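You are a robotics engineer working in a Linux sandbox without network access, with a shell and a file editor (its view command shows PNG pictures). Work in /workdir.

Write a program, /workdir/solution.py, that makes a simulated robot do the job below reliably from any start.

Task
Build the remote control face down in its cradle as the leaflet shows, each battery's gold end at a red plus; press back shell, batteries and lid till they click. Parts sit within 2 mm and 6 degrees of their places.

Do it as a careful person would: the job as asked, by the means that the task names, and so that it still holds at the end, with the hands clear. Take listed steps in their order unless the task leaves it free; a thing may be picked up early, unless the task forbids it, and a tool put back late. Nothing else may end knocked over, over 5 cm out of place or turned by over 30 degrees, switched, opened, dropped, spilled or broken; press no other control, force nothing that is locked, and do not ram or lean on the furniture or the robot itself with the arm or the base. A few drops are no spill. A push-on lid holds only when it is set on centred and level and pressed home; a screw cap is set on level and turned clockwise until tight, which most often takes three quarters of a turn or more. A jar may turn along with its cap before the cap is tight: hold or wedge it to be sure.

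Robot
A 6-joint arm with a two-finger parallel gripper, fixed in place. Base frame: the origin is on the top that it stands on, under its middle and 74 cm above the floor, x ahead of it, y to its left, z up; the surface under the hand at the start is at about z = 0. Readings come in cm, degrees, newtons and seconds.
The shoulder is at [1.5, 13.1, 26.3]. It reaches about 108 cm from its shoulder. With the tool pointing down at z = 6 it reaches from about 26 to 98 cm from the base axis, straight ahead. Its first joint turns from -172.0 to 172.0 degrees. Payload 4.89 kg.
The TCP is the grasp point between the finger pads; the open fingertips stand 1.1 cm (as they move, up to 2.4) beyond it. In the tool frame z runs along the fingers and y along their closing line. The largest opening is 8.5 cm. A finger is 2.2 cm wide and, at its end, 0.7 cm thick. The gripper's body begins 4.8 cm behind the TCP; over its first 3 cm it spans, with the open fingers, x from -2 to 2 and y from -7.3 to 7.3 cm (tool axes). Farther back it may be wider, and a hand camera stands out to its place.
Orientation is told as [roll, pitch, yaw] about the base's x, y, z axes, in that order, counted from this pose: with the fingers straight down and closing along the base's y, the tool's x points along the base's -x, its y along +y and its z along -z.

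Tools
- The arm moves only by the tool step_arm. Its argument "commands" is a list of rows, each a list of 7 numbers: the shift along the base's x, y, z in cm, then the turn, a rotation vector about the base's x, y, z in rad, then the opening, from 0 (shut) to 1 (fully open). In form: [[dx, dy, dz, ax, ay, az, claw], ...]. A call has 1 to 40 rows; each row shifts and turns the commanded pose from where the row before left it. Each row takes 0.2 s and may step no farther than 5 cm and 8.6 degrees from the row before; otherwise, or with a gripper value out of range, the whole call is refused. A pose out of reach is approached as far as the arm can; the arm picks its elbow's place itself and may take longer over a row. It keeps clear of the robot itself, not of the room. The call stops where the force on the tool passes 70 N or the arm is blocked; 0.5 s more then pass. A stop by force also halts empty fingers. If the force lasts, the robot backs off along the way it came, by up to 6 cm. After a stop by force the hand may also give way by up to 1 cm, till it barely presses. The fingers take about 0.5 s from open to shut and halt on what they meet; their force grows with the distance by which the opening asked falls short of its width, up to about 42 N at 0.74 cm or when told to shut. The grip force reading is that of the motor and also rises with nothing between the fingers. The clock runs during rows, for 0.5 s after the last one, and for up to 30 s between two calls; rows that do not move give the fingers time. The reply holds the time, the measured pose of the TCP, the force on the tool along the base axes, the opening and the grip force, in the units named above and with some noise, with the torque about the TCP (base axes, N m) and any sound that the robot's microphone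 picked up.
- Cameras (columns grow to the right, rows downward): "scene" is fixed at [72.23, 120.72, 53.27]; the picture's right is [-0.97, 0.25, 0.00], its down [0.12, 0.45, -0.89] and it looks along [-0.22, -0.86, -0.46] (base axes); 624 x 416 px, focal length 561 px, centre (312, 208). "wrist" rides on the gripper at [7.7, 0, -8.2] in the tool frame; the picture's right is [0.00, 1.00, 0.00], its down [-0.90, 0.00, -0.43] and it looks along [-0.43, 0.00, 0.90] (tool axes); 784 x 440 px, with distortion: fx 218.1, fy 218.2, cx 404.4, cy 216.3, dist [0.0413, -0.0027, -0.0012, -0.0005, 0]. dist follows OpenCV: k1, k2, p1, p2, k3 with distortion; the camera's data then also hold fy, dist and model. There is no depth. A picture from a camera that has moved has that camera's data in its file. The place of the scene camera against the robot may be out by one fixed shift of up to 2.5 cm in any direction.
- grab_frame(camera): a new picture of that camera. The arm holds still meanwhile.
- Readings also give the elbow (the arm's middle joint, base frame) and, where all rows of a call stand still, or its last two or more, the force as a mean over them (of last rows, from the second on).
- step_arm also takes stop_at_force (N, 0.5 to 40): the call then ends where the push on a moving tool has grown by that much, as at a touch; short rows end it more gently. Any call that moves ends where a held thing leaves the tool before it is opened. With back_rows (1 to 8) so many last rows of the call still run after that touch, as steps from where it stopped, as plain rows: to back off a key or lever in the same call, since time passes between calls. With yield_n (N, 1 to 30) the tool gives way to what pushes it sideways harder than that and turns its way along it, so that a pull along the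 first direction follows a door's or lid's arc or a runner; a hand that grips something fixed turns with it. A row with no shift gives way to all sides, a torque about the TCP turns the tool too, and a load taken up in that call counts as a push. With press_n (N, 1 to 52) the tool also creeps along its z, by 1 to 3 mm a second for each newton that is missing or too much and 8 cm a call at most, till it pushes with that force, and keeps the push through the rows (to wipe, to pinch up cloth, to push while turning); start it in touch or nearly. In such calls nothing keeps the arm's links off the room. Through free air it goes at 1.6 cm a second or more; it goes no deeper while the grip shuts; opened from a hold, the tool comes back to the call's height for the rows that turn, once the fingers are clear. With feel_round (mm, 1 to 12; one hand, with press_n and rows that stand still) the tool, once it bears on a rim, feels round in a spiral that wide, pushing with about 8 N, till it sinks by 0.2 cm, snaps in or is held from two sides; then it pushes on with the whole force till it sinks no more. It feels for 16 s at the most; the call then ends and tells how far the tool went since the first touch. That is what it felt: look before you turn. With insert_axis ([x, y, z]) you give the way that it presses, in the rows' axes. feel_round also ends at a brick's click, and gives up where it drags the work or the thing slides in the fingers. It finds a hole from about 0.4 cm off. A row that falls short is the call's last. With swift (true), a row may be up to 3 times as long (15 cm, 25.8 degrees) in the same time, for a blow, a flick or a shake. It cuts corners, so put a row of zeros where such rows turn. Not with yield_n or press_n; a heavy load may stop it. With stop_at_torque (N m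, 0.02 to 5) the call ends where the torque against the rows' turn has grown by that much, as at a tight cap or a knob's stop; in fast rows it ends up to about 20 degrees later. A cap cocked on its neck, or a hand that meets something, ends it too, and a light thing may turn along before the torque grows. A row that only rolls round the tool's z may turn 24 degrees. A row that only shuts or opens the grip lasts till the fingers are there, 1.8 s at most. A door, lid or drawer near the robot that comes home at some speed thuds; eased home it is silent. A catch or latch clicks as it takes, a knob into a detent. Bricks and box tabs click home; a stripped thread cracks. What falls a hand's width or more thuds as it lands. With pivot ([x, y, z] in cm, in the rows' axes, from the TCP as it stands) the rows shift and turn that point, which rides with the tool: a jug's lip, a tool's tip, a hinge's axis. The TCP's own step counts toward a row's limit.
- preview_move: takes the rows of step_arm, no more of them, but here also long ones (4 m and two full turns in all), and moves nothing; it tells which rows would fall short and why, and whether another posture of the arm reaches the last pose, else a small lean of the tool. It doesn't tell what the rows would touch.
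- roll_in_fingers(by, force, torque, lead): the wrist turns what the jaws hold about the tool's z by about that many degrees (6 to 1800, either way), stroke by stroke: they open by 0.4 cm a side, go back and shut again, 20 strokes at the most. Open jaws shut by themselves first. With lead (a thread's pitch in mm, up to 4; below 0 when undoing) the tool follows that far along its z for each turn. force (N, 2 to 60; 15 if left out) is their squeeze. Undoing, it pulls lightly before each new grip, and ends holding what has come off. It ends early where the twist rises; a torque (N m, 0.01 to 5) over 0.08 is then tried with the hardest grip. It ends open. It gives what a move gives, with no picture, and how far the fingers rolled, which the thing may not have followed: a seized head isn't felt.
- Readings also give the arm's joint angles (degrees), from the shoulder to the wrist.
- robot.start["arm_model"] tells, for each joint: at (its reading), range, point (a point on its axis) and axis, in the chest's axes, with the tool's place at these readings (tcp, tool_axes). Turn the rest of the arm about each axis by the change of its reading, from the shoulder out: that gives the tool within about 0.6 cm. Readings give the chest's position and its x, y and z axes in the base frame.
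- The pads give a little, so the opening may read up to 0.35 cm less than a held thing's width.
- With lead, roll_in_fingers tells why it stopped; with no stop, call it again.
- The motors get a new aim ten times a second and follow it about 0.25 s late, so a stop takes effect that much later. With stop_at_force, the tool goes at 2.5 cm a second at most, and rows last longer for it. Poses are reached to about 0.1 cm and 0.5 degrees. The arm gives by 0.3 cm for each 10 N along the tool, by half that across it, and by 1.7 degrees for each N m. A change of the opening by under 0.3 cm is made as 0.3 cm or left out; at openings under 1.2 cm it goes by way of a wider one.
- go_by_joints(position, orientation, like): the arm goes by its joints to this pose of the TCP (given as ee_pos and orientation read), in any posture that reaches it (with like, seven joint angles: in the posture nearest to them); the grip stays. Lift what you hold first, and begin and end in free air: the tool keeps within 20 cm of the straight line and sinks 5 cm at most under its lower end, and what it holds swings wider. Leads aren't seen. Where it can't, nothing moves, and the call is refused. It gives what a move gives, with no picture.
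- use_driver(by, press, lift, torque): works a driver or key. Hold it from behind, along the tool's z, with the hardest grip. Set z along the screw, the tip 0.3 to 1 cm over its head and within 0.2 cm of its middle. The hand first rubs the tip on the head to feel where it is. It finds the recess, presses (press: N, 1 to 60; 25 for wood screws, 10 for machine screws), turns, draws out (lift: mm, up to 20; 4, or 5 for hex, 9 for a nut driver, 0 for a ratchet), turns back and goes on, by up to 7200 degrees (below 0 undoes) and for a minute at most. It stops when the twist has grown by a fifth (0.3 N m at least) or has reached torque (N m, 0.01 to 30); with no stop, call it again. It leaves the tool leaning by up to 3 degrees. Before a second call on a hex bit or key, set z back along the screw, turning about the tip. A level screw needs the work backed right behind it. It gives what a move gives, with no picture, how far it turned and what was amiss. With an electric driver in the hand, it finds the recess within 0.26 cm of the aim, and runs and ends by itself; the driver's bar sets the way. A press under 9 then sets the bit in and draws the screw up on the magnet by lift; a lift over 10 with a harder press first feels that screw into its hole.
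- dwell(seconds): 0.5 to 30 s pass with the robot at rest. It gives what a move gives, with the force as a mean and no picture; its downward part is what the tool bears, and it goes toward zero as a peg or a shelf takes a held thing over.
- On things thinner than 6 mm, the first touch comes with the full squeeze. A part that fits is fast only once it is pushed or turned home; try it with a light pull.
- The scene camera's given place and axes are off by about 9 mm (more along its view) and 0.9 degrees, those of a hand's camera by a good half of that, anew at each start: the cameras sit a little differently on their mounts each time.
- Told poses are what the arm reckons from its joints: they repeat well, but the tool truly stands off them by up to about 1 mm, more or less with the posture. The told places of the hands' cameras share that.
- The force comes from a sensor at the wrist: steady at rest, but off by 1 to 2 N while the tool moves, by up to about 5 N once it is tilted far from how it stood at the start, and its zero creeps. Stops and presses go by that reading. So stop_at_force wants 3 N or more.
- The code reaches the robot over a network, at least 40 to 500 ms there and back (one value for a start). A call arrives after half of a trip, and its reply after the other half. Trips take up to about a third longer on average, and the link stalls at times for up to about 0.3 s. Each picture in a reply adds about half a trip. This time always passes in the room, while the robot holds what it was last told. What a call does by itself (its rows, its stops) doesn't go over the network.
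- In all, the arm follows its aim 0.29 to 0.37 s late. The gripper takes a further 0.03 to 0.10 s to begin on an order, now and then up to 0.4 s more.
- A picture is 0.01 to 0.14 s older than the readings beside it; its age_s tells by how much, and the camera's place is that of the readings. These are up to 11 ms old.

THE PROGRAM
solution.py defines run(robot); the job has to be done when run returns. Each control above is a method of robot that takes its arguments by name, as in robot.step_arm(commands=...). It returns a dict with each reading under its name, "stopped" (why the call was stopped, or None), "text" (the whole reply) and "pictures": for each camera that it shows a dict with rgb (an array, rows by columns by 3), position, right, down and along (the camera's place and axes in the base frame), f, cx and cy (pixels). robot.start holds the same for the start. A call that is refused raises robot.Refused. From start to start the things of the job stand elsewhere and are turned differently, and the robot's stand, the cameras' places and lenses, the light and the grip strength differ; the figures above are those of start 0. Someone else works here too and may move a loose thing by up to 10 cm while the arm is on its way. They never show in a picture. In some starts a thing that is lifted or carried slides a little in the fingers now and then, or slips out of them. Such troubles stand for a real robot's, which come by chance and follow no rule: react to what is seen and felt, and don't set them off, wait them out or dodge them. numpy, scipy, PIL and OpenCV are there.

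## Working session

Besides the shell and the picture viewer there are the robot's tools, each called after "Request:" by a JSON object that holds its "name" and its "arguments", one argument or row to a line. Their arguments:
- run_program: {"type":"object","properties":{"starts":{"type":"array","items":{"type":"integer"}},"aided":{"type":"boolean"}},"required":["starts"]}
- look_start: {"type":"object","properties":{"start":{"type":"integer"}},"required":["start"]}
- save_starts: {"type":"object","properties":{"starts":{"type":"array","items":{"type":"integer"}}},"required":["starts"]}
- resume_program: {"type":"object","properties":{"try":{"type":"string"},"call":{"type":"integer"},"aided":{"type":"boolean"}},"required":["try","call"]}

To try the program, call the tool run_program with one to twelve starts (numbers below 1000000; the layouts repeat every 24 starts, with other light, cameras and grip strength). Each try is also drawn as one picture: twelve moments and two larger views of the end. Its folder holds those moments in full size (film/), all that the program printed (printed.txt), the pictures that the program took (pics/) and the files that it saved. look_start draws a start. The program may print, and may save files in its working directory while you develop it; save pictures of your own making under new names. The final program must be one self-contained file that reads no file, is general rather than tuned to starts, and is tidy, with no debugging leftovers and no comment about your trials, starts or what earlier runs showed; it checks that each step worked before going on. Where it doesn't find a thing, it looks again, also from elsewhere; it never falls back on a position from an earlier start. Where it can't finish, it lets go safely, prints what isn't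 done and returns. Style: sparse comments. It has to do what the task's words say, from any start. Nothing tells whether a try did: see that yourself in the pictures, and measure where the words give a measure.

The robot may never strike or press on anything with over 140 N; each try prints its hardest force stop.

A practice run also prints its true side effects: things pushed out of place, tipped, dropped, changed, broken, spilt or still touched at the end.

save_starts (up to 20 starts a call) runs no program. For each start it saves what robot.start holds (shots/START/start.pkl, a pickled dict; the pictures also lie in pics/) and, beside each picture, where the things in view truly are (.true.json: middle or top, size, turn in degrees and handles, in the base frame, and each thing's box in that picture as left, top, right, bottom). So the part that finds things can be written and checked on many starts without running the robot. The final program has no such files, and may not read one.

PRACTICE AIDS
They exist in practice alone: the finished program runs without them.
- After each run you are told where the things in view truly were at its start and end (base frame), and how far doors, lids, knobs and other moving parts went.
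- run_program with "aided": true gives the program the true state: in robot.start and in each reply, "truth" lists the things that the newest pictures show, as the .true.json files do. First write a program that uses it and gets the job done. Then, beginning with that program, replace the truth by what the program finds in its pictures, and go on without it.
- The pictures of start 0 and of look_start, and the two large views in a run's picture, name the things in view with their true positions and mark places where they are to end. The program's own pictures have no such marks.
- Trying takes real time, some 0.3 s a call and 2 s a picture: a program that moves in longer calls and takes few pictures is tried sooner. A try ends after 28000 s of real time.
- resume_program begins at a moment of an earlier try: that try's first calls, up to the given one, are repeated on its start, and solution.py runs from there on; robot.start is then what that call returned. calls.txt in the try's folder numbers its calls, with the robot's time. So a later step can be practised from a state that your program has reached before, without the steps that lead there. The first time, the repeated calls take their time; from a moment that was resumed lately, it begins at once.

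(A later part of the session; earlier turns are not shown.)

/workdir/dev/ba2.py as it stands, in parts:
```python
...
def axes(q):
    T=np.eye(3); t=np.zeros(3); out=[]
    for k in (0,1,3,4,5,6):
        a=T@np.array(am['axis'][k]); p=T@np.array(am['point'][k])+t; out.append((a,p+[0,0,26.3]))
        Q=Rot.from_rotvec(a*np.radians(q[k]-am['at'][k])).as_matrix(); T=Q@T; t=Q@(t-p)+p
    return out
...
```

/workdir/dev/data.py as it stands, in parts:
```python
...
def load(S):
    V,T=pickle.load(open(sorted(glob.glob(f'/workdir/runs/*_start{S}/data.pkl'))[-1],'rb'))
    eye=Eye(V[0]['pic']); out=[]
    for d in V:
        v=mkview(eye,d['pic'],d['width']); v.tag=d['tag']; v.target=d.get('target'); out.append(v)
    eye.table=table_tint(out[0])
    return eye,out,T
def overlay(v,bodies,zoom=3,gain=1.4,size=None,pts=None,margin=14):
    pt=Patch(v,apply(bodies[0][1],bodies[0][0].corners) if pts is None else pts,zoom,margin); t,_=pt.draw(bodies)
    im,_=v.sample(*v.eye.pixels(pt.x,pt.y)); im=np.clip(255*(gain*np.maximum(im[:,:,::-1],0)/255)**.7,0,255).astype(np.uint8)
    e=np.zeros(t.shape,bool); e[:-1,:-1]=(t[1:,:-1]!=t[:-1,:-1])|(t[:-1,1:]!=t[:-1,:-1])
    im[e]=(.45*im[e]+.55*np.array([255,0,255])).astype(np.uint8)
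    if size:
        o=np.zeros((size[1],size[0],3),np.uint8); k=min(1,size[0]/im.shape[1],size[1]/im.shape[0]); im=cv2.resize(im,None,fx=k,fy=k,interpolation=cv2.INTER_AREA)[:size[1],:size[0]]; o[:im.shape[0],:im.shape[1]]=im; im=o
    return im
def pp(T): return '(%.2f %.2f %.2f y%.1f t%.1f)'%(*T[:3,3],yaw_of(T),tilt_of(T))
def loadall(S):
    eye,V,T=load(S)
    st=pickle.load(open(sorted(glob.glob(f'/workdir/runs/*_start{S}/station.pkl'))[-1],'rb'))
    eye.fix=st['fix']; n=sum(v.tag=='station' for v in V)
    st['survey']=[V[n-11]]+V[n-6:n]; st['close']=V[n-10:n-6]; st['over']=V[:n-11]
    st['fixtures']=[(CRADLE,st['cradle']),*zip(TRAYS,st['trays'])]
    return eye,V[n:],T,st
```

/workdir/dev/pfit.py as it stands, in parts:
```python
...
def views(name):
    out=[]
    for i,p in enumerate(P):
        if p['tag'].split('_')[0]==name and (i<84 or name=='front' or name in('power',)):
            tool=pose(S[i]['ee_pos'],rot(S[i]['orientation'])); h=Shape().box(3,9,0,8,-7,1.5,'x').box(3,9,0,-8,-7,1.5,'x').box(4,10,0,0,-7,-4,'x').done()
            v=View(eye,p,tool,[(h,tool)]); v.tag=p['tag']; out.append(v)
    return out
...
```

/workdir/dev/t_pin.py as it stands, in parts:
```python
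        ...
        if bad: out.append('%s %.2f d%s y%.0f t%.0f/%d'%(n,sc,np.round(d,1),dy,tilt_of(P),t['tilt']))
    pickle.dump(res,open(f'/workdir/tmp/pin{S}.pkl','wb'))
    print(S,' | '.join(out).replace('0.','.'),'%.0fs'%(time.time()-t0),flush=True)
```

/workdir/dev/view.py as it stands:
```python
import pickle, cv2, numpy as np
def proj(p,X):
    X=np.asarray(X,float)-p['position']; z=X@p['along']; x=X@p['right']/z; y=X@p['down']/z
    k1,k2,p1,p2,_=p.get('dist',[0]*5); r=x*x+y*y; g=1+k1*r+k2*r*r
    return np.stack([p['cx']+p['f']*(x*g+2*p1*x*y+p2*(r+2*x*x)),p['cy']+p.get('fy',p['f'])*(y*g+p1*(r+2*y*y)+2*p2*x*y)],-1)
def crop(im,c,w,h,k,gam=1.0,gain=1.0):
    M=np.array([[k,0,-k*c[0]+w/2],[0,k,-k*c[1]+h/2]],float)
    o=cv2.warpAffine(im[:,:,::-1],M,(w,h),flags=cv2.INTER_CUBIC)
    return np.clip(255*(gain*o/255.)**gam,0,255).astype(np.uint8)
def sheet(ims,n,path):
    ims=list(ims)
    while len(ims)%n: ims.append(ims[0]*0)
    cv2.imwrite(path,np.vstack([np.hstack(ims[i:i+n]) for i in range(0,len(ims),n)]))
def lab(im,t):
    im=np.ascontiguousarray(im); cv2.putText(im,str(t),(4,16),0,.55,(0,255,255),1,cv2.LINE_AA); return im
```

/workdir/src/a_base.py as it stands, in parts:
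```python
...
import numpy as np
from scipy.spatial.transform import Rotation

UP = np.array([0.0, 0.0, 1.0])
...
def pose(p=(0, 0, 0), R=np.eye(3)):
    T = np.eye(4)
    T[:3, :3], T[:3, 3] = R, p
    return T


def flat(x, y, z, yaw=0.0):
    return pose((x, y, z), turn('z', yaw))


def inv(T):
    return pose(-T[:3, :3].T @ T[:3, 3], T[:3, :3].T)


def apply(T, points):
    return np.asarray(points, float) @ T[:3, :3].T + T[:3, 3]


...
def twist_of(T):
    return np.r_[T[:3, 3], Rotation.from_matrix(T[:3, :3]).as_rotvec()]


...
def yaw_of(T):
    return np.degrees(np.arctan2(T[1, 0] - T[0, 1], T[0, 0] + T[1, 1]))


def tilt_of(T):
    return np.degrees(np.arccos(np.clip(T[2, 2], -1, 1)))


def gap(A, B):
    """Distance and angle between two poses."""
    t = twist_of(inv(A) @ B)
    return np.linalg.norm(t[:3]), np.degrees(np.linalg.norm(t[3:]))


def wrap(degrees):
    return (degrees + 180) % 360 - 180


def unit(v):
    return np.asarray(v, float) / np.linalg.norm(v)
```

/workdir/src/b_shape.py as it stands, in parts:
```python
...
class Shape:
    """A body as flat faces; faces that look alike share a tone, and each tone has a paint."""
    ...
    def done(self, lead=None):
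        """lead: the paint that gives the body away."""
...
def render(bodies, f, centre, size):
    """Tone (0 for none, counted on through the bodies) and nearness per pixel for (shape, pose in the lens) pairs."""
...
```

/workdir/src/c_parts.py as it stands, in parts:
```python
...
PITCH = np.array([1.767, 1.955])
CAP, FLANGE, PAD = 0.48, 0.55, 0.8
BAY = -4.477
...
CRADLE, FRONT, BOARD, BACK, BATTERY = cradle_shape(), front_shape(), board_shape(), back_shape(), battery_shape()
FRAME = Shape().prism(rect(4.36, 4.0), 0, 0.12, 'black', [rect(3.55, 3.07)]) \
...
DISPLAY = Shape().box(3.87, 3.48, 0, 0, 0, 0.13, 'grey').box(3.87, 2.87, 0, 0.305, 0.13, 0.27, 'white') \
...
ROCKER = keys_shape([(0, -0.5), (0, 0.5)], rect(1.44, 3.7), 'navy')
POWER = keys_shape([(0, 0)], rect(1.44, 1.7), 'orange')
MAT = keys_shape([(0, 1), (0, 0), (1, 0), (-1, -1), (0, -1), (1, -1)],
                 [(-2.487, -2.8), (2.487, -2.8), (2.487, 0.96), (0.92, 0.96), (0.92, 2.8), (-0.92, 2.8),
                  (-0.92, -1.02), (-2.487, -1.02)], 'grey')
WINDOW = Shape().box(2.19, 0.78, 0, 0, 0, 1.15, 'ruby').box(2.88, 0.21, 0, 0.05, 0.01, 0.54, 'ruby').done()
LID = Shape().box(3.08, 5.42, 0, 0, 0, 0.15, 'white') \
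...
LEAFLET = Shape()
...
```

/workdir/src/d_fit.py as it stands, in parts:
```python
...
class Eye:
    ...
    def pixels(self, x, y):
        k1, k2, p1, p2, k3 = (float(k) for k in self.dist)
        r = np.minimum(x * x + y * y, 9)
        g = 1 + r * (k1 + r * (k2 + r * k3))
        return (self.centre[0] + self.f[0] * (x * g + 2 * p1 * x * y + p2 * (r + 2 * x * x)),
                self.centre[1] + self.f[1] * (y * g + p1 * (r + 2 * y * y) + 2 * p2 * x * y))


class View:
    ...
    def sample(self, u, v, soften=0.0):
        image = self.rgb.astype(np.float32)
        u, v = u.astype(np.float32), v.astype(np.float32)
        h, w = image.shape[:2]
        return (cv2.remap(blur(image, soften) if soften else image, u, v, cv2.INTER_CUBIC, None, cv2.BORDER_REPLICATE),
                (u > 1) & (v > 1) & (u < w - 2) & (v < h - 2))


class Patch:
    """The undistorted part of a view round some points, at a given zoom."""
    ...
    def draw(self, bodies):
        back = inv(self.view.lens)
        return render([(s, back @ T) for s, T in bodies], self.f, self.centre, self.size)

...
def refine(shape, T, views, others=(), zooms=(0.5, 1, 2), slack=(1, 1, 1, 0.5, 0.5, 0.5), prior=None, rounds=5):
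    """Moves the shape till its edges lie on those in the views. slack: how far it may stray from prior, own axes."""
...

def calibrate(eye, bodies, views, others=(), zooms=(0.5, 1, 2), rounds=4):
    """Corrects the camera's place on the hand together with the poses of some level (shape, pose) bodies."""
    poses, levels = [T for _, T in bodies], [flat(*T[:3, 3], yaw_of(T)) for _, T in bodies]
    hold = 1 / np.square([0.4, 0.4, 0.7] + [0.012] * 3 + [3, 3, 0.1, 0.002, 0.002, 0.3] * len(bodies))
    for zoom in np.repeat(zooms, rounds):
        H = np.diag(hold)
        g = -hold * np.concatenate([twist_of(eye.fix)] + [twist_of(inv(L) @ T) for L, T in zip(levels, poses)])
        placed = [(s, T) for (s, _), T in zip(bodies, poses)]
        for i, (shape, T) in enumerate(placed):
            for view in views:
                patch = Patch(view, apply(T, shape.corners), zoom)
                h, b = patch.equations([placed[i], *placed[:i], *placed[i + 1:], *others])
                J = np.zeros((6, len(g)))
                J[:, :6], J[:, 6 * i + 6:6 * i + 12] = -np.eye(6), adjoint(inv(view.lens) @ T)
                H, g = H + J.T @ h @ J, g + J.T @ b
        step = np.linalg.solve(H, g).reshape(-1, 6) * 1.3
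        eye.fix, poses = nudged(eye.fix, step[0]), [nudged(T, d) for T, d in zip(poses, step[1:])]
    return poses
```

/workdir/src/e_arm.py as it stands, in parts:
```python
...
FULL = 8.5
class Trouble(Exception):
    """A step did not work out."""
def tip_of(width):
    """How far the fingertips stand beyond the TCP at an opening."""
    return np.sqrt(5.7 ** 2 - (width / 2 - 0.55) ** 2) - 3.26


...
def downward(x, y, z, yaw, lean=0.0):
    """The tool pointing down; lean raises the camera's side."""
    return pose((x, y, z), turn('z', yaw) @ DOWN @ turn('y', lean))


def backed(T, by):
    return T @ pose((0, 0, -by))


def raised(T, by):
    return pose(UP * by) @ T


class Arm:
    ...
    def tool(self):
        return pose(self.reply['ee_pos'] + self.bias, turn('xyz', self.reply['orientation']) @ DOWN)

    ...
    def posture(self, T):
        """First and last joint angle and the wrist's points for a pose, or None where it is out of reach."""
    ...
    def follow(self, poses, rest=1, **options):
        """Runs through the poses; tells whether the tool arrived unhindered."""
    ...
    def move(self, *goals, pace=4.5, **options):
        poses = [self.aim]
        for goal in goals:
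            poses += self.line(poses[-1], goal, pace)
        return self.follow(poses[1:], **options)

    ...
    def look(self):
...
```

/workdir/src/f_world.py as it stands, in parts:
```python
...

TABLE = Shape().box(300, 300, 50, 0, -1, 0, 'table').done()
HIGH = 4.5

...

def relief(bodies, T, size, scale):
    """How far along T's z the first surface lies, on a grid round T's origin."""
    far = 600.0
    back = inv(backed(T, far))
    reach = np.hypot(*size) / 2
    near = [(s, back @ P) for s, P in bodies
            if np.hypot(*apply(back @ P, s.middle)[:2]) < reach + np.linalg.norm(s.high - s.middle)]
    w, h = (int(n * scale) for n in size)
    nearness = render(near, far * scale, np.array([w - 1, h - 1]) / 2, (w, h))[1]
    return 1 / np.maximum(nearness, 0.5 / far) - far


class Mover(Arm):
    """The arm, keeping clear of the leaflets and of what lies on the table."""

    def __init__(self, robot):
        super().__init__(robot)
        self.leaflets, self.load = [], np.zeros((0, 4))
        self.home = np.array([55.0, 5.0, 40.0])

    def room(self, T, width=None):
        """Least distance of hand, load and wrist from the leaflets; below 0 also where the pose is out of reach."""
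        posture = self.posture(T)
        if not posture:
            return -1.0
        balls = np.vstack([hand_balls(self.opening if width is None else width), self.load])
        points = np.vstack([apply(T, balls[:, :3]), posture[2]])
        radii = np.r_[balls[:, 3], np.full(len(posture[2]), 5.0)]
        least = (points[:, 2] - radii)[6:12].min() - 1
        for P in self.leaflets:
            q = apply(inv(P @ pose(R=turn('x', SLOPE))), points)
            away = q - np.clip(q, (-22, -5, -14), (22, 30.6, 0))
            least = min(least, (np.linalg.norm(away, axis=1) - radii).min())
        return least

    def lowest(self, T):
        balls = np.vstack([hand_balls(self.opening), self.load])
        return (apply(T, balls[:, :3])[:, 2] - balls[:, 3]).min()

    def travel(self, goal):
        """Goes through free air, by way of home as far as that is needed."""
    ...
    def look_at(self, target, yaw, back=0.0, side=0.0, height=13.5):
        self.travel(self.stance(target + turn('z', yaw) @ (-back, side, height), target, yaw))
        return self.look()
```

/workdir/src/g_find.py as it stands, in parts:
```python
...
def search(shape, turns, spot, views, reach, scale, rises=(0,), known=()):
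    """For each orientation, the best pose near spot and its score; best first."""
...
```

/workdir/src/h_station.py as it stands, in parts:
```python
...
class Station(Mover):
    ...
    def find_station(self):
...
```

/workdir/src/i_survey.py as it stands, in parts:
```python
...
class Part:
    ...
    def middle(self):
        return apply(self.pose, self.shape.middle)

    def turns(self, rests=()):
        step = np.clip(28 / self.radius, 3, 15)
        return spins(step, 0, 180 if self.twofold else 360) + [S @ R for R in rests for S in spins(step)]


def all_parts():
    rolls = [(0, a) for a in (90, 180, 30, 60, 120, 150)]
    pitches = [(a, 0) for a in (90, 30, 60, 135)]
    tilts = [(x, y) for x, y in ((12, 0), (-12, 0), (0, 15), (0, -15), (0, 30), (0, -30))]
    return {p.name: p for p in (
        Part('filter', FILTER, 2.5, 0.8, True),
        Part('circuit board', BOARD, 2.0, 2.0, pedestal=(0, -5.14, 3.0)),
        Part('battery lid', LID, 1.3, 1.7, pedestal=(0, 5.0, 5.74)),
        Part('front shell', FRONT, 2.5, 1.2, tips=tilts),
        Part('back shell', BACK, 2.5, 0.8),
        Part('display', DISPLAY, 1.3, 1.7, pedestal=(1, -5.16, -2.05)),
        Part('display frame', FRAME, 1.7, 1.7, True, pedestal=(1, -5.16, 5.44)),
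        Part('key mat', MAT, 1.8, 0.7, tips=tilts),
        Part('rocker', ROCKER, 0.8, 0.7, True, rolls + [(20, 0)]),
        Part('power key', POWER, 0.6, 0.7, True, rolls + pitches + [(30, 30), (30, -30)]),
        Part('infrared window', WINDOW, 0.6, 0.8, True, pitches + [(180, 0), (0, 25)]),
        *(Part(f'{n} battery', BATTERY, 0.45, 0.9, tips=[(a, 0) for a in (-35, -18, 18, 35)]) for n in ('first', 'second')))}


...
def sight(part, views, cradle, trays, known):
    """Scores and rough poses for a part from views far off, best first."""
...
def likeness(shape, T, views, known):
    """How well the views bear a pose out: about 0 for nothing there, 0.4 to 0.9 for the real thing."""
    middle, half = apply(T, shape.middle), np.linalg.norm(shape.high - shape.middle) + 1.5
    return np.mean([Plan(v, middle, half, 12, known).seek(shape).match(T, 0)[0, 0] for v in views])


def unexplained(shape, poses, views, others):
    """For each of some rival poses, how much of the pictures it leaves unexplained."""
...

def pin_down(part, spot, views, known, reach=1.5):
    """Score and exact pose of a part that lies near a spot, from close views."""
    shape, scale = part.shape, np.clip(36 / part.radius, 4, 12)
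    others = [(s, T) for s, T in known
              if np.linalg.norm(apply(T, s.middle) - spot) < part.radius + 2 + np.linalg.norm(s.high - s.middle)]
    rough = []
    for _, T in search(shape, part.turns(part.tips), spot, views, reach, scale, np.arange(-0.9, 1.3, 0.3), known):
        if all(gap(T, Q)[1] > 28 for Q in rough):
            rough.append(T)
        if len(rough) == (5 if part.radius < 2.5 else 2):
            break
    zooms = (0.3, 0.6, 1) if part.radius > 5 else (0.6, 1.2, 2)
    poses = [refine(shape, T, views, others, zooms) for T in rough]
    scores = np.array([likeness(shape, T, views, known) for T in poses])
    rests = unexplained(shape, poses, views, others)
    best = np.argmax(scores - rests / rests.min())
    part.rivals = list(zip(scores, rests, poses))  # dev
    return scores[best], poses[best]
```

```bash
cd /workdir && export OMP_NUM_THREADS=1 OPENBLAS_NUM_THREADS=1; cd dev; (timeout 570 python t_pin.py all $(seq 30 35) > ../tmp/o1 2>&1 &  timeout 570 python t_pin.py all $(seq 42 47) > ../tmp/o2 2>&1; wait); cat ../tmp/o1 ../tmp/o2; python - <<'E'
from data import *
for S in (26,41,24,28,35,37,43,42):
    r=pickle.load(open(f'/workdir/tmp/pin{S}.pkl','rb'))
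    for n in ('power key','rocker','infrared window'):
        if (S,n[0]) in ((26,'p'),(41,'p'),(24,'p'),(28,'p'),(35,'r'),(37,'r'),(43,'r'),(42,'i'),(24,'i')):
            print(S,n,r[n][3]['tilt'],r[n][3]['yaw'],' '.join('%.2f/%.3f y%.0f t%.0f;'%(s,u,yaw_of(P),tilt_of(P)) for s,u,P in r[n][2]))
E
```

```text
30 back shell .41 d[ 1.1 -.7  . ] y-0 t0/0 | infrared window .70 d[ .2  .  -. ] y0 t2/0 | first battery .71 d[ .3 -.  -.2] y0 t41/0 | second battery .66 d[ .2 -.  -.1] y0 t23/124 31s
31  28s
32 infrared window -.16 d[-1.7 -2.1 -.8] y35 t43/0 29s
33 power key .76 d[ .1 -.  -. ] y-35 t164/0 30s
34 power key .81 d[-.  -.1 -. ] y-17 t167/0 28s
35  28s
42  31s
43  27s
44 front shell .66 d[ .  -.  -.2] y0 t8/8 28s
45 back shell .72 d[-.  -.2 -. ] y-0 t0/0 27s
46  29s
47 power key .82 d[-.1 -.   . ] y-13 t173/0 29s
26 power key 0 57.0 0.80/0.872 y-134 t172; 0.80/0.872 y46 t172; 0.61/0.866 y58 t155; 0.65/0.940 y-156 t137; 0.65/0.913 y64 t165;
41 power key 0 137.0 0.76/1.019 y47 t163; 0.76/1.019 y-133 t163; 0.77/0.983 y135 t169; 0.74/1.062 y157 t159; 0.70/0.978 y95 t150;
24 power key 0 141.0 0.86/0.491 y-39 t1; 0.87/0.793 y-155 t176; 0.87/0.793 y25 t176; 0.81/0.908 y-22 t146; 0.87/0.793 y23 t176;
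24 infrared window 0 19.0 0.76/0.261 y19 t2; 0.67/0.290 y157 t177; 0.74/0.274 y-161 t2; 0.64/0.290 y-35 t177; 0.76/0.259 y19 t2;
28 power key 45 -105.0 0.74/0.557 y-95 t44; 0.74/0.855 y38 t144; 0.68/0.867 y-71 t147; 0.68/0.867 y109 t147; 0.69/0.854 y-63 t148;
35 rocker 180 136.0 0.79/0.321 y49 t179; 0.79/0.321 y-138 t179; 0.79/0.320 y24 t179; 0.79/0.320 y-154 t179; 0.55/0.402 y-43 t1;
37 rocker 51 135.0 0.62/0.764 y137 t117; 0.59/0.691 y-46 t52; 0.49/0.749 y131 t146; 0.42/0.851 y-40 t80; 0.28/0.781 y-49 t23;
43 rocker 80 -136.0 0.65/0.440 y-136 t81; 0.50/0.563 y38 t124; 0.60/0.509 y43 t91; 0.39/0.591 y-121 t73; 0.37/0.626 y-122 t122;
42 infrared window 90 -103.0 0.79/0.323 y-103 t89; 0.79/0.322 y-103 t89; 0.74/0.408 y-99 t106; 0.62/0.385 y76 t91; 0.54/0.433 y136 t171;
```

```bash
cd /workdir && python - <<'E'
p='/workdir/src/i_survey.py'; s=open(p).read()
a=s.index("def pin_down")
s=s[:a]+'''def around(bodies, spot, radius):
    return [(s, T) for s, T in bodies
            if np.linalg.norm(apply(T, s.middle) - spot) < radius + np.linalg.norm(s.high - s.middle)]


def spun(shape, T, degrees):
    """The pose turned about the shape's own middle."""
    return T @ pose(shape.middle) @ flat(0, 0, 0, degrees) @ pose(-shape.middle)


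def pin_down(part, spot, views, known, reach=1.5):
    """Score and exact pose of a part that lies near a spot, from close views."""
    shape, small = part.shape, part.radius < 3.1
    found = [T for _, T in search(shape, part.turns(part.tips), spot, views, reach, np.clip(36 / part.radius, 4, 12),
                                  np.arange(-0.9, 1.3, 0.3), known)]
    level = next(T for T in found if tilt_of(T) < 1)
    rough = [level] + [spun(shape, level, 90)] * small
    for T in found:
        if len(rough) < (6 if small else 3) and all(gap(spun(shape, T, a), Q)[1] > (28 if small else 10) for Q in rough
                                                    for a in ((0, 180) if part.twofold else (0,))):
            rough.append(T)
    others = around(known, apply(level, shape.middle), part.radius + 2)
    zooms = (0.3, 0.6, 1) if part.radius > 5 else (0.6, 1.2, 2)
    poses = [refine(shape, T, views, others, zooms) for T in rough]
    scores = np.array([likeness(shape, T, views, known) for T in poses])
    rests = unexplained(shape, poses, views, others)
    best = np.argmax(scores - rests / rests.min())
    part.rivals = list(zip(scores, rests, poses))  # dev
    return scores[best], poses[best]


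def outward(T, views, others):
    """The window's tabs sit nearer to its outer face: its pose with that face the right way round, and how clearly."""
    poses = [refine(WINDOW, spun(WINDOW, T, a), views, others, (2, 3)) for a in (0, 180)]
    rests = unexplained(WINDOW, poses, views, others)
    return poses[rests.argmin()], rests.max() / rests.min() - 1
'''
open(p,'w').write(s)
E
cat > dev/t_ir.py <<'E'
from data import *
from i_survey import *
ims=[]
for S in range(24,48):
    eye,V,T,st=loadall(S); P,sc,_,t=pickle.load(open(f'/workdir/tmp/pin{S}.pkl','rb'))['infrared window']
    if sc<.3: continue
    vs=[v for v in V if v.tag==t['name'] and np.linalg.norm(v.target-t['centre'])<1][:3]
    Q,m=outward(P,vs,st['fixtures'])
    print(S,'%.0f %.3f'%(wrap(yaw_of(Q)-t['yaw']),m),end=' | ')
    if S in (24,25,28,29): ims+=[overlay(v,[(WINDOW,Q)],7,2.5,(260,240),margin=25) for v in vs]
sheet(ims,6,'/workdir/tmp/a.png')
E
export OMP_NUM_THREADS=1 OPENBLAS_NUM_THREADS=1; cd dev; python t_ir.py; sed -i "s/    pickle.dump(res,/    if only==['all']: pickle.dump(res,/" t_pin.py; python t_pin.py power 26 41 33 34 47 28
```

```text
24 -0 0.059 | 25 -0 0.065 | 26 0 0.088 | 27 179 0.018 | 28 0 0.112 | 29 -0 0.051 | 30 -0 0.061 | 31 -1 0.034 | 33 0 0.076 | 34 -0 0.038 | 35 0 0.044 | 36 0 0.105 | 37 1 0.046 | 38 -0 0.032 | 39 -0 0.072 | 40 0 0.086 | 41 1 0.054 | 42 0 0.048 | 43 179 0.080 | 44 0 0.043 | 45 0 0.038 | 46 0 0.034 | 47 1 0.093 | Traceback (most recent call last):
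  File "/workdir/dev/t_pin.py", line 16, in <module>
    sc,P=pin_down(p,p.middle,vs,known,8 if 'shell' in n else 1.5); p.pose=P; res[n]=(P,sc,p.rivals,t)
         ~~~~~~~~^^^^^^^^^^^^^^^^^^^^^^^^^^^^^^^^^^^^^^^^^^^^^^^^
  File "/workdir/src/i_survey.py", line 109, in pin_down
    rough = [level] + [spun(shape, level, 90)] * small
                      ~~~~~~~~~~~~~~~~~~~~~~~~~^~~~~~~
TypeError: can't multiply sequence by non-int of type 'numpy.bool'
```

View /workdir/tmp/a.png

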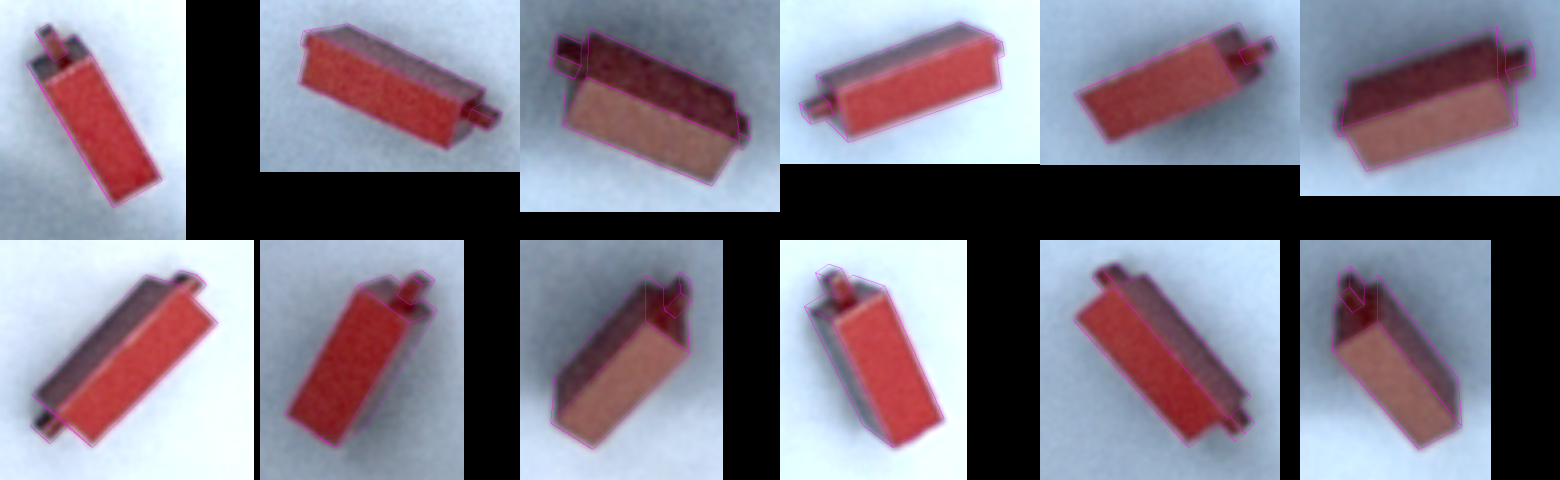

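```bash
cd /workdir
python - <<'E'
p='/workdir/src/i_survey.py'; s=open(p).read()
s=s.replace("    rough = [level] + [spun(shape, level, 90)] * small\n","    rough = [level, spun(shape, level, 90)] if small else [level]\n")
open(p,'w').write(s)

p='/workdir/src/d_fit.py'; s=open(p).read()
s=s.replace('''def calibrate(eye, bodies, views, others=(), zooms=(0.5, 1, 2), rounds=4):
    """Corrects the camera's place on the hand together with the poses of some level (shape, pose) bodies."""''','''def calibrate(eye, bodies, views, others=(), zooms=(0.5, 1, 2), rounds=4, play=0.1):
    """Corrects the camera's place on the hand, and the poses of level bodies whose heights are known within play."""''')
s=s.replace("[3, 3, 0.1, 0.002, 0.002, 0.3]","[3, 3, play, 0.002, 0.002, 0.3]")
open(p,'w').write(s)

p='/workdir/src/f_world.py'; s=open(p).read()
a=s.index("def relief("); b=s.index("class Mover")
s=s[:a]+'''class Relief:
    """The heights of all that is known round a spot."""

    def __init__(self, bodies, spot, half=14, scale=10):
        self.spot, self.scale, self.n = spot, scale, int(half * scale)
        far, n = 600.0, self.n
        back = inv(pose((*spot[:2], far), np.diag([1.0, -1, -1])))
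        near = render([(s, back @ T) for s, T in bodies], far * scale, np.array([n, n]), (2 * n + 1, 2 * n + 1))[1]
        self.heights, self.grown = np.maximum(far - 1 / np.maximum(near, 0.5 / far), 0), {}

    def under(self, points, margin=0.1):
        """The greatest height within margin of each point."""
        if margin not in self.grown:
            k = 2 * round(margin * self.scale) + 1
            self.grown[margin] = cv2.dilate(self.heights, cv2.getStructuringElement(cv2.MORPH_ELLIPSE, (k, k)))
        q = np.clip(np.round((points[..., :2] - self.spot[:2]) * (1, -1) * self.scale) + self.n, 0, 2 * self.n).astype(int)
        return self.grown[margin][q[..., 1], q[..., 0]]

    def clearance(self, points, margin=0.1):
        return (points[..., 2] - self.under(points, margin)).min()


'''+s[b:]
s=s.replace('TABLE = Shape().box(300, 300, 50, 0, -1, 0, \'table\').done()\n','')
s=s.replace("        least = (points[:, 2] - radii)[6:12].min() - 1\n","        least = min((points[:, 2] - radii)[6:12].min() + 1, posture[2][:, 2].min() - 7)\n")
open(p,'w').write(s)
E
cat > src/j_grips.py <<'E'
from i_survey import *  # dev


# ---------------------------------------------------------------- ways to take a part

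def finger_points(shut, wide):
    """Points on what the fingers sweep between two openings, in the tool's axes."""
    tip = tip_of(shut)
    x, y = np.meshgrid(np.linspace(-1.1, 1.1, 12), np.linspace(shut / 2, wide / 2 + 0.68, 9))
    points = [np.c_[x.ravel(), y.ravel(), np.full(x.size, tip)]]
    for back in (0.4, 0.8, 1.3, 2, 2.9, 3.8, 5, 6.2):
        half, outer = np.interp(back, (0, 3.8, 6.2), (1.1, 1.1, 1.9)), np.interp(back, (0, 3.8, 6.2), (0.68, 1.3, 3.1))
        x, y = np.meshgrid(np.linspace(-half, half, 7), np.linspace(shut / 2, wide / 2 + outer, 4))
        points.append(np.c_[x.ravel(), y.ravel(), np.full(x.size, tip_of(wide) - back)])
    points = np.vstack(points)
    return np.vstack([points, points * (1, -1, 1)])


class Grip:
    """The tool's pose in a part's axes. It closes along the part's y turned by yaw, its tips depth beyond the point."""

    def __init__(self, point, yaw, width, depth, lean=0.0, shift=0.0, cost=0.0):
        self.point, self.width, self.cost = np.array(point, float), width, cost
        self.pose = downward(*point, yaw, lean) @ pose((shift, 0, depth - tip_of(width)))


def both(yaw):
    return yaw, yaw + 180


def shell_grips(width, z, depth):
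    return [Grip((0, y, z), yaw, width, depth - less, lean, cost=abs(y) / 3 + abs(lean) / 15 + 3 * less)
            for y in (0, -1.2, 1.2, -2.4, 2.4, -3.4, 3.4) for yaw in both(90) for less in (0, 0.2)
            for lean in (0, -8, 8, -16, 16, 25, 35)]


def key_grips(length, inward):
    return [Grip((0.5 * inward, 0, PAD), yaw, length, 0.21) for yaw in both(0)]


# The grips by which each part can be built in.
FITTING_GRIPS = {
    FRONT: shell_grips(5.46, 0.5, 0.25),
    FRAME: [Grip((0, 0, 0.4), yaw, 4.0, 0.24) for yaw in both(0)],
    DISPLAY: [Grip((0, 0, 0.27), yaw, 3.48, 0.19) for yaw in both(0)],
    ROCKER: key_grips(PITCH[1] + 1.22, 1),
    POWER: key_grips(1.22, -1),
    MAT: key_grips(2 * PITCH[1] + 1.22, 0),
    WINDOW: [Grip((0, 0, 1.15), yaw, 0.78, 0.34) for yaw in both(0)]
    + [Grip((0, 0, 1.15), yaw, 2.19, 0.34, cost=2) for yaw in both(90)],
    BOARD: [Grip((0, -0.39, 1.06), yaw, 1.18, 0.62, cost=cost) for yaw, cost in ((90, 0), (0, 1), (180, 1), (270, 2))],
    BACK: shell_grips(5.48, 1.0, 0.4),
    BATTERY: [Grip((0, y, 0), yaw, 1.02, 0.16, cost=abs(y)) for y in (0, -0.6, 0.6, -1.2, 1.2) for yaw in both(90)],
    LID: [Grip((0, y, 0.15), yaw, 3.08, 0.13, cost=abs(y)) for y in (0, -0.6, 0.6) for yaw in both(90)]}
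E
cat > src/k_hands.py <<'E'
from j_grips import *  # dev


# ---------------------------------------------------------------- picking and placing

class Handler(Station):
    """Finds, takes and sets down parts."""

    def __init__(self, robot):
        super().__init__(robot)
        self.parts, self.held, self.hold = all_parts(), None, None

    def scene(self, *without):
        parts = [p for p in self.parts.values() if p.pose is not None and p not in without and p is not self.held]
        return self.fixtures + [(LEAFLET, T) for T in self.leaflets] + [(p.shape, p.pose) for p in parts]

    def near(self, part, T=None):
        return around(self.scene(part), apply(part.pose if T is None else T, part.shape.middle), part.radius + 2)

    def take_stock(self):
        """Rough places of all parts. The shells look alike and may lie on each other, so both orders are tried."""
        def spot(part):
            part.pose = None
            found = sight(part, self.survey, self.cradle, self.trays, self.scene())
            part.score, part.pose = found[0] if found and found[0][0] > 0.1 else (0.0, None)
            return part.score

        front, back = self.parts['front shell'], self.parts['back shell']
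        for part in self.parts.values():
            spot(part)
            if part is back:
                first = [(p.score, p.pose) for p in (front, back)]
                front.pose = None
                if spot(back) + spot(front) < first[0][0] + first[1][0]:
                    (front.score, front.pose), (back.score, back.pose) = first

    def inspect(self, part, spot, reach=1.5):
        """Looks closely for the part round a spot; tells whether it is there."""
        height = 15 if part.radius > 5 else 12.5
        views = [self.look_at(spot, yaw_of(self.cradle) + 90, back, side, height)
                 for back, side in ((2.5, -5.5), (9, 0), (2.5, 5.5))]
        hidden = [self.parts['back shell']] if part.shape is FRONT else []
        score, T = pin_down(part, spot, views, self.scene(part, *hidden), reach)
        log('inspect', part.name, score, T)  # dev
        if score > 0.3:
            part.pose = upright(part.shape, T)
        return score > 0.3

    def locate(self, part):
        if part.pose is not None and self.inspect(part, part.middle, 8 if part.radius > 7 else 1.5):
            return
        raise Trouble(f'the {part.name} is not to be found')

    def choose(self, part, seats):
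        """The best grip, and its seat, that takes the part as it lies and can bring it there."""
        relief, best = Relief(self.scene(part), part.middle), (np.inf, None)
        for grip in FITTING_GRIPS[part.shape]:
            for spin in (0, 180) if part.twofold else (0,):
                T = spun(part.shape, part.pose, spin) @ grip.pose
                if grip.cost >= best[0] or T[2, 2] > -0.4:
                    continue
                wide, cost = self.approach(T, grip.width, relief)
                cost += grip.cost + min(self.awkward(seat @ grip.pose, wide) for seat in seats)
                if cost < best[0]:
                    best = cost, (grip, spin, wide)
        return best[1]

    def awkward(self, T, width):
        room = min(self.room(P, width) for P in (T, backed(T, 4), raised(T, 4)))
        return np.inf if room < 0.5 else 1 / room + abs(self.posture(T)[1]) / 300

    def approach(self, T, width, relief):
        """The opening with which to come to a grip, and a cost that tells how tight it is."""
        for cost, (spare, margin) in enumerate(((1.0, 0.3), (0.7, 0.2), (0.5, 0.1))):
            if relief.clearance(apply(T, finger_points(width, width + spare)), margin) > 0.1:
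                return width + spare, cost + self.awkward(T, width + spare)
        return width, np.inf

    def settle(self, goal, within=0.02, tries=5):
        """Goes to a pose and works off what the arm falls short sideways."""
        self.move(goal, pace=1.0, rest=2)
        for _ in range(tries):
            off = goal[:3, 3] - self.tool[:3, 3]
            if np.linalg.norm(off[:2]) < within and abs(off[2]) < 0.05:
                break
            self.follow([pose(off) @ self.aim], rest=1)
        log('settle', goal[:3, 3] - self.tool[:3, 3], gap(goal, self.tool)[1], _)  # dev

    def creep(self, goal, force, pace=0.15):
        """Goes on by the way that is left to a pose, till the force grows; tells whether it got there."""
        way = goal[:3, 3] - self.tool[:3, 3]
        n = int(np.linalg.norm(way) / pace) + 1
        return self.follow([pose(way * k / n) @ self.aim for k in range(1, n + 1)], stop_at_force=force)

    def take(self, part, grip, spin, wide):
        """Grips the part and lifts it."""
        part.pose = spun(part.shape, part.pose, spin)
        over = backed(part.pose @ grip.pose, 3.2)
        self.opening = wide
        self.travel(raised(over, 1.5))
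        views = []
        for x, y in ((0, 4), (0, -4), (-3, 0), (0, 0)):
            T = raised(over @ pose((x, y, 0)), 0.8 * bool(x or y))
            if self.room(T) > 0.5 and self.lowest(T) > 2:
                self.move(T)
                views.append(self.look())
        P = refine(part.shape, part.pose, views, self.near(part), (1, 2) if part.radius < 5 else (0.6, 1.2))
        score = likeness(part.shape, P, views, self.scene(part))
        log('take', part.name, score, P, *gap(P, part.pose))  # dev
        if score < 0.25:
            raise Trouble(f'the {part.name} has moved')
        part.pose = upright(part.shape, P)
        goal = part.pose @ grip.pose
        self.settle(backed(goal, 1.0), 0.04, 2)
        self.creep(goal, 6, 0.25)
        off = (inv(goal) @ self.tool)[:3, 3]
        if abs(off[2]) > 0.03 and not self.reply['stopped']:
            self.creep(goal, 6)
        log('at grip', (inv(goal) @ self.tool)[:3, 3], self.reply['stopped'])  # dev
        self.grip(grip.width - 0.3)
        log('gripped', self.width, grip.width, self.reply['grip_force'], self.reply['ft_force'])  # dev
        self.hold = inv(self.tool) @ part.pose
        self.hold[1, 3] -= apply(self.hold, grip.point)[1]
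        self.held = part
        self.load = np.c_[apply(self.hold, part.shape.corners), np.zeros(8)]
        self.move(raised(self.aim, 1.0), pace=0.5, rest=0)
        self.move(raised(self.aim, max(HIGH + 0.2 - self.lowest(self.aim), 1)), pace=2)
        self.check_hold(self.look())

    def check_hold(self, view, others=()):
        """Measures how the part sits in the fingers."""
        part = self.held
        expected = view.tool @ self.hold
        loose = np.abs(self.hold[:3, :3].T) @ (0.15, 0.1, 0.03), np.abs(self.hold[:3, :3].T) @ (0.02, 0.05, 0.05)
        P = refine(part.shape, expected, [view], others, (1, 2) if part.radius < 5 else (0.5, 1), np.r_[loose])
        score = likeness(part.shape, P, [view], [])
        log('hold', score, twist_of(inv(view.tool) @ P @ inv(self.hold))[3:] * 57.3, (inv(view.tool) @ P - self.hold)[:3, 3])  # dev
        self.hold = inv(view.tool) @ P
        snap(view, [(part.shape, P)])  # dev

    def let_go(self, spare=0.5):
        part = self.held
        part.pose = self.tool @ self.hold
        self.grip(self.width + spare)
        self.held, self.load = None, np.zeros((0, 4))
        self.move(backed(self.aim, 0.8), pace=0.4, rest=0)
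        self.move(backed(self.aim, 2.7), pace=2)


def upright(shape, T):
    """A battery's pose with its own z as far up as it goes."""
    if shape is not BATTERY:
        return T
    x = unit(np.cross(T[:3, 1], UP))
    return pose(T[:3, 3], np.c_[x, T[:3, 1], np.cross(x, T[:3, 1])])
E
cat > src/l_job.py <<'E'
from k_hands import *  # dev


# ---------------------------------------------------------------- the job

# Part, what it goes into, its seat there, the height there at which it first meets anything, and the least of the tips.
STEPS = (
    ('front shell', 'cradle', flat(0, 0, 1.6), 2.17, 0),
    ('display frame', 'front shell', flat(0, 5.0, 0.2), 0.94, 0.34),
    ('display', 'front shell', flat(0, 5.0, 0.32), 0.6, 0.63),
    ('rocker', 'front shell', flat(-PITCH[0], 0.963, -0.28), 0.46, 0.64),
    ('power key', 'front shell', flat(PITCH[0], 1.941, -0.28), 0.46, 0.64),
    ('key mat', 'front shell', flat(0, -0.014, -0.28), 0.46, 0.64),
    ('infrared window', 'front shell', flat(0, 7.715, 0.2), 0.94, 0),
    ('circuit board', 'front shell', flat(0, 1.79, 0.65), 1.25, 0),
    ('back shell', 'front shell', flat(0, 0, 0.69), 1.35, 0),
    ('first battery', 'back shell', flat(-0.71, BAY, 0.87, 180), 2.1, 1.64),
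    ('second battery', 'back shell', flat(0.71, BAY, 0.87), 2.1, 1.64),
    ('battery lid', 'back shell', flat(0, BAY, 1.42), 1.6, 1.63))


class Builder(Handler):
    def base(self, name):
        return (CRADLE, self.cradle) if name == 'cradle' else (self.parts[name].shape, self.parts[name].pose)

    def sighted(self, name, view):
        """The pose of what is built into, as this view has it."""
        shape, T = self.base(name)
        others = [(s, P) for s, P in around(self.scene(), T[:3, 3], 6) if s is not shape]
        if self.held:
            others.append((self.held.shape, view.tool @ self.hold))
        P = refine(shape, T, [view], others, (0.6, 1.2), (0.1, 0.1, 0.003, 0.0003, 0.0003, 0.01))
        log('sighted', twist_of(inv(T) @ P)[[0, 1, 2, 5]] * (1, 1, 1, 57.3))  # dev
        return P

    def put(self, part, into, seat, rim, floor):
        def tool_for(base, z):
            return base @ raised(seat, z - seat[2, 3]) @ inv(self.hold)

        base = self.base(into)[1]
        self.travel(tool_for(base, rim + 3.5))
        self.move(tool_for(base, rim + 1.8), pace=1.5)
        view = self.look()
        self.check_hold(view, around(self.scene(), base[:3, 3], 6))
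        base = self.sighted(into, view)
        tips = apply(seat @ inv(self.hold), (0, 0, tip_of(self.width)))[2]
        end = seat[2, 3] + max(floor - tips, -0.05)
        self.settle(tool_for(base, max(rim, end) + 0.25))
        snap(self.look(), [(part.shape, self.tool @ self.hold), (self.base(into)[0], base)])  # dev
        self.creep(tool_for(base, end), 7)
        log('put', self.reply['stopped'], inv(base @ seat) @ self.tool @ self.hold, end - seat[2, 3], self.reply['ft_force'])  # dev
        self.let_go()
        part.pose = self.base(into)[1] @ seat

    def verify(self, part, into, seat):
        shape, base = self.base(into)
        views, over = [], self.aim
        self.opening = FULL
        for y in (3, -3):
            self.move(over @ pose((0, y, 0)))
            views.append(self.look())
        P = refine(part.shape, base @ seat, views, self.near(part), (1, 2) if part.radius < 5 else (0.6, 1.2))
        log('verify', part.name, likeness(part.shape, P, views, []), inv(base @ seat) @ P)  # dev
        snap(views[0], [(part.shape, P)])  # dev
        if part.radius > 7:
            part.pose = P

    def press(self, T, force):
        """Presses with the shut fingertips on the point of a pose; gives the height at which they end."""
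        self.opening = 0
        tips = backed(T, tip_of(0))
        self.travel(raised(tips, 3))
        self.move(raised(tips, 0.6), pace=1.5)
        self.creep(raised(tips, -0.6), force, 0.1)
        log('press', self.reply['stopped'], self.tool[2, 3] - tips[2, 3], self.reply['ft_force'], self.clicked, self.reply['text'][-200:] if self.clicked else '')  # dev
        height = self.tool[2, 3] - tip_of(0)
        self.move(raised(tips, 3), pace=1.5)
        return height

    def gauge(self):
        """Sets the camera right against the seated front shell, whose height is felt."""
        front = self.parts['front shell']
        yaw = yaw_of(front.pose)
        felt = self.press(front.pose @ downward(0, -5.5, 0.2, 90), 3)
        self.opening = FULL
        views = [self.look_at(front.middle, yaw + spin, back, side, 12.5) for spin, back, side in
                 ((0, 9, 0), (0, 3, 4), (0, 3, -4), (90, 8, 0), (180, 3, 4), (180, 3, -4), (180, 9, 0))]
        old = self.eye.fix.copy()  # dev
        level = flat(*front.pose[:2, 3], felt - 0.2, yaw)
        log('felt', felt - 0.2, front.pose)  # dev
        front.pose, = calibrate(self.eye, [(FRONT, level)], views, self.fixtures, (0.6, 1.2), play=0.003)
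        log('gauge', twist_of(inv(old) @ self.eye.fix) * (1, 1, 1, 57.3, 57.3, 57.3), front.pose)  # dev
        self.cradle, *self.trays = [refine(s, T, self.close_views, zooms=(0.4, 0.8), slack=(1, 1, 1, 0.002, 0.002, 1))
                                    for s, T in self.fixtures]
        log('cradle', inv(self.cradle) @ front.pose, self.cradle, *self.trays)  # dev

    def step(self, name, into, seat, rim, floor):
        part = self.parts[name]
        self.opening = FULL
        self.locate(part)
        plan = self.choose(part, [self.base(into)[1] @ seat])
        if not plan:
            raise Trouble(f'no grip for the {name}')
        self.take(part, *plan)
        self.put(part, into, seat, rim, floor)
        self.verify(part, into, seat)
        if part.shape is FRONT:
            self.gauge()
        if part.shape in (BACK, BATTERY, LID):
            self.press(part.pose @ downward(0, 0, part.shape.high[2], 90), 35)
            self.verify(part, into, seat)
        part.seated = True

    def build(self):
        self.find_station()
        self.take_stock()
        for step in STEPS:
            self.step(*step)


def run(robot):
    Builder(robot).build()
E
cat > src/dev_log.py <<'E'
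import numpy as np, cv2, os
COUNT=[0]
def log(*a):
    from a_base import yaw_of,tilt_of
    def f(x):
        if isinstance(x,np.ndarray) and x.shape==(4,4): return '(%.2f %.2f %.2f y%.1f t%.1f)'%(*x[:3,3],yaw_of(x),tilt_of(x))
        if isinstance(x,(np.ndarray,list,tuple)): return '['+' '.join(f(v) for v in x)+']'
        if isinstance(x,(float,np.floating)): return '%.2f'%x
        return str(x)
    with open('log.txt','a') as o: o.write(' '.join(f(x) for x in a).replace('-0.00','0.00').replace(' 0.',' .').replace('-0.','-.').replace('[0.','[.').replace('(0.','(.')+'\n')
def snap(view,bodies,tag=''):
    from d_fit import Patch,apply
    pts=apply(bodies[0][1],bodies[0][0].corners); r=np.linalg.norm(np.ptp(pts,axis=0))
    z=float(np.clip(16/r,1.2,4)); pt=Patch(view,pts,z,50); t,_=pt.draw(bodies)
    im,_=view.sample(*view.eye.pixels(pt.x,pt.y)); im=np.clip(im[:,:,::-1],0,255).astype(np.uint8)
    e=np.zeros(t.shape,bool); e[:-1,:-1]=(t[1:,:-1]!=t[:-1,:-1])|(t[:-1,1:]!=t[:-1,:-1])
    o=im.copy(); o[e]=(.5*o[e]+.5*np.array([255,0,255])).astype(np.uint8)
    COUNT[0]+=1; cv2.imwrite('snap%03d.jpg'%COUNT[0],np.hstack([im,o]),[1,92]); log('  snap',COUNT[0])
E
sed -i 's/^from scipy.spatial.transform import Rotation$/from scipy.spatial.transform import Rotation\nfrom dev_log import log, snap  # dev/' src/a_base.py
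cat > solution.py <<'E'
import os; os.environ['OMP_NUM_THREADS']='1'
import sys; sys.path.insert(0,'/workdir/src')
from l_job import *
E
python -c "import solution"
```

```text
(no output)
```

Request:
{"name": "run_program", "arguments": {
  "starts": [24],
  "aided": true
}}

```text
start 24: the program crashed; ended at 306 s after 217 calls; force stops 0; side effects: none; picture: runs/015_start24/film.png
truly, at the start (base frame, cm): front shell middle [54.9, 52.3, 0.6], turned 115.0 degrees; display frame middle [75.5, 41.1, 1.7], turned -138.0 degrees; display middle [70.2, 46.4, 1.7], turned -133.0 degrees; key mat middle [49.6, -0.7, 0.4], turned -86.0 degrees; temperature rocker middle [45.6, 42.7, 0.4], turned -23.0 degrees; power key middle [86.7, 50.7, 0.4], turned 141.0 degrees; infrared window middle [29.1, 20.0, 0.6], turned 19.0 degrees; circuit board middle [50.6, 15.6, 2.1], turned -144.0 degrees; back shell middle [74.5, 57.9, 0.8], turned -119.0 degrees; black battery middle [40.7, 15.6, 1.5], turned 28.0 degrees; black battery middle [34.6, 29.8, 0.5], turned 65.0 degrees; battery lid middle [44.3, 7.2, 1.7], turned -142.0 degrees; parts board middle [44.7, 14.8, 0.8], turned -142.0 degrees; remote control leaflet middle [76.6, 12.1, 13.3], turned -129.0 degrees; clogged filter middle [29.3, 5.4, 0.8], turned -45.0 degrees; black thumb nut middle [19.4, -2.4, 5.0], turned -135.0 degrees
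truly, at the end (base frame, cm): front shell middle [55.8, 30.5, 2.2], turned -135.0 degrees; display frame middle [75.7, 41.0, 1.7], turned -140.0 degrees; display middle [69.7, 47.0, 1.7], turned -132.0 degrees; key mat middle [49.6, -0.7, 0.4], turned -86.0 degrees; temperature rocker middle [45.6, 42.6, 0.4], turned -22.0 degrees; power key middle [86.7, 50.7, 0.4], turned 141.0 degrees; infrared window middle [29.1, 20.0, 0.6], turned 19.0 degrees; circuit board middle [50.6, 15.6, 2.1], turned -144.0 degrees; back shell middle [74.5, 57.9, 0.8], turned -119.0 degrees; black battery middle [40.7, 15.6, 1.5], turned 28.0 degrees; black battery middle [34.6, 29.8, 0.5], turned 65.0 degrees; battery lid middle [44.3, 7.2, 1.7], turned -142.0 degrees; parts board middle [68.0, 41.3, 0.8], turned -135.0 degrees; remote control leaflet middle [76.6, 12.1, 13.3], turned -129.0 degrees
Traceback (most recent call last):
  File "/workdir/src/l_job.py", line 122, in run
    Builder(robot).build()
    ~~~~~~~~~~~~~~~~~~~~^^
  File "/workdir/src/l_job.py", line 118, in build
    self.step(*step)
    ~~~~~~~~~^^^^^^^
  File "/workdir/src/l_job.py", line 103, in step
    raise Trouble(f'no grip for the {name}')
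e_arm.Trouble: no grip for the power key
```

```bash
cd /workdir
cat runs/015_start24/log.txt
```

```text
inspect front shell .95 (54.88 52.36 -.09 y115.0 t0.6)
take front shell .82 (54.91 52.41 -.09 y114.9 t0.2) .06 .59
settle [.00 .00 .01] .16 1
at grip [-.03 -.07 .01] None
gripped 5.48 5.46 20.10 [-.60 -.70 .20]
hold .51 [-.50 -.41 .07] [-.01 .00 -.01]
  snap 1
hold .63 [.44 .04 -.02] [-.01 -.01 -.01]
  snap 2
sighted [.00 -.01 .00 .02]
settle [-.02 .07 .03] .26 4
  snap 3
put None (-.01 -.03 -.01 y-.1 t0.2) -.05 [-.60 .70 .70]
verify front shell .92 (.00 -.02 -.09 y-.0 t0.2)
  snap 4
press stopped in row 7: the force on the tool changed by as much as was asked; the commanded pose now lies on the row's line, as far along as the tool got .14 [.20 .20 .40] False 
felt 1.64 (55.79 30.53 1.50 y-134.9 t0.2)
gauge [.00 .01 -.04 .08 -.03 .02] (55.82 30.49 1.58 y-134.9 t0.4)
cradle (.02 .05 1.60 y-.0 t0.3) (55.80 30.53 -.02 y-134.9 t0.0) (44.70 14.82 -.08 y-142.3 t0.2) (68.00 41.52 -.21 y-134.8 t0.2)
inspect display frame .58 (75.53 41.20 1.44 y42.3 t0.8)
take display frame .49 (75.55 41.19 1.49 y-138.5 t4.2) .05 3.90
settle [.03 .08 -.03] .55 1
at grip [-.01 -.04 -.08] None
gripped 3.72 4.00 .00 [-.50 .40 -.60]
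hold -.39 [1.52 -1.28 .48] [.02 .19 .04]
  snap 5
hold -.26 [-3.44 6.02 .38] [.07 .03 .09]
  snap 6
sighted [.05 -.01 .00 .07]
settle [.03 -.08 .00] .11 4
  snap 7
put None (.02 .00 .01 y-.1 t0.1) -.05 [.10 .20 2.30]
verify display frame -.19 (.24 -.23 .36 y-.1 t1.9)
  snap 8
inspect display .85 (70.20 46.50 1.52 y-132.8 t0.2)
take display .78 (70.19 46.49 1.58 y-132.8 t0.3) .06 .14
settle [.04 .00 .00] .39 1
at grip [.02 -.02 .07] None
gripped 3.00 3.48 .50 [-.80 .60 .00]
hold -.34 [.92 -2.09 -5.76] [.07 -.02 .00]
  snap 9
hold -.24 [.21 24.64 .65] [.36 .32 .14]
  snap 10
sighted [.03 -.08 -.01 -.17]
settle [.00 .06 -.01] .18 4
  snap 11
put None (-.04 -.03 .16 y-.1 t0.1) .08 [.20 -.40 1.00]
verify display -.34 (-.16 -.25 -.35 y-2.9 t8.6)
  snap 12
inspect rocker .69 (45.55 42.73 -.03 y-22.5 t0.8)
take rocker .65 (45.58 42.73 -.06 y157.7 t0.9) .04 1.43
settle [-.04 -.02 .01] .21 1
at grip [-.04 -.01 -.09] None
gripped 2.92 3.17 .50 [.40 .60 3.50]
hold -.31 [-.44 3.55 2.54] [-.01 .01 .01]
  snap 13
hold -.20 [-.46 -18.81 -.02] [-.26 -.10 -.18]
  snap 14
sighted [.04 -.07 -.02 -.10]
settle [-.07 .00 -.01] .18 4
  snap 15
put None (.03 -.03 .12 y-.1 t0.2) .13 [-.10 .10 -.30]
verify rocker -.18 (-.25 -.27 -.90 y0.9 t1.6)
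  snap 16
inspect power key .87 (86.70 50.83 -.02 y-38.9 t1.0)
```

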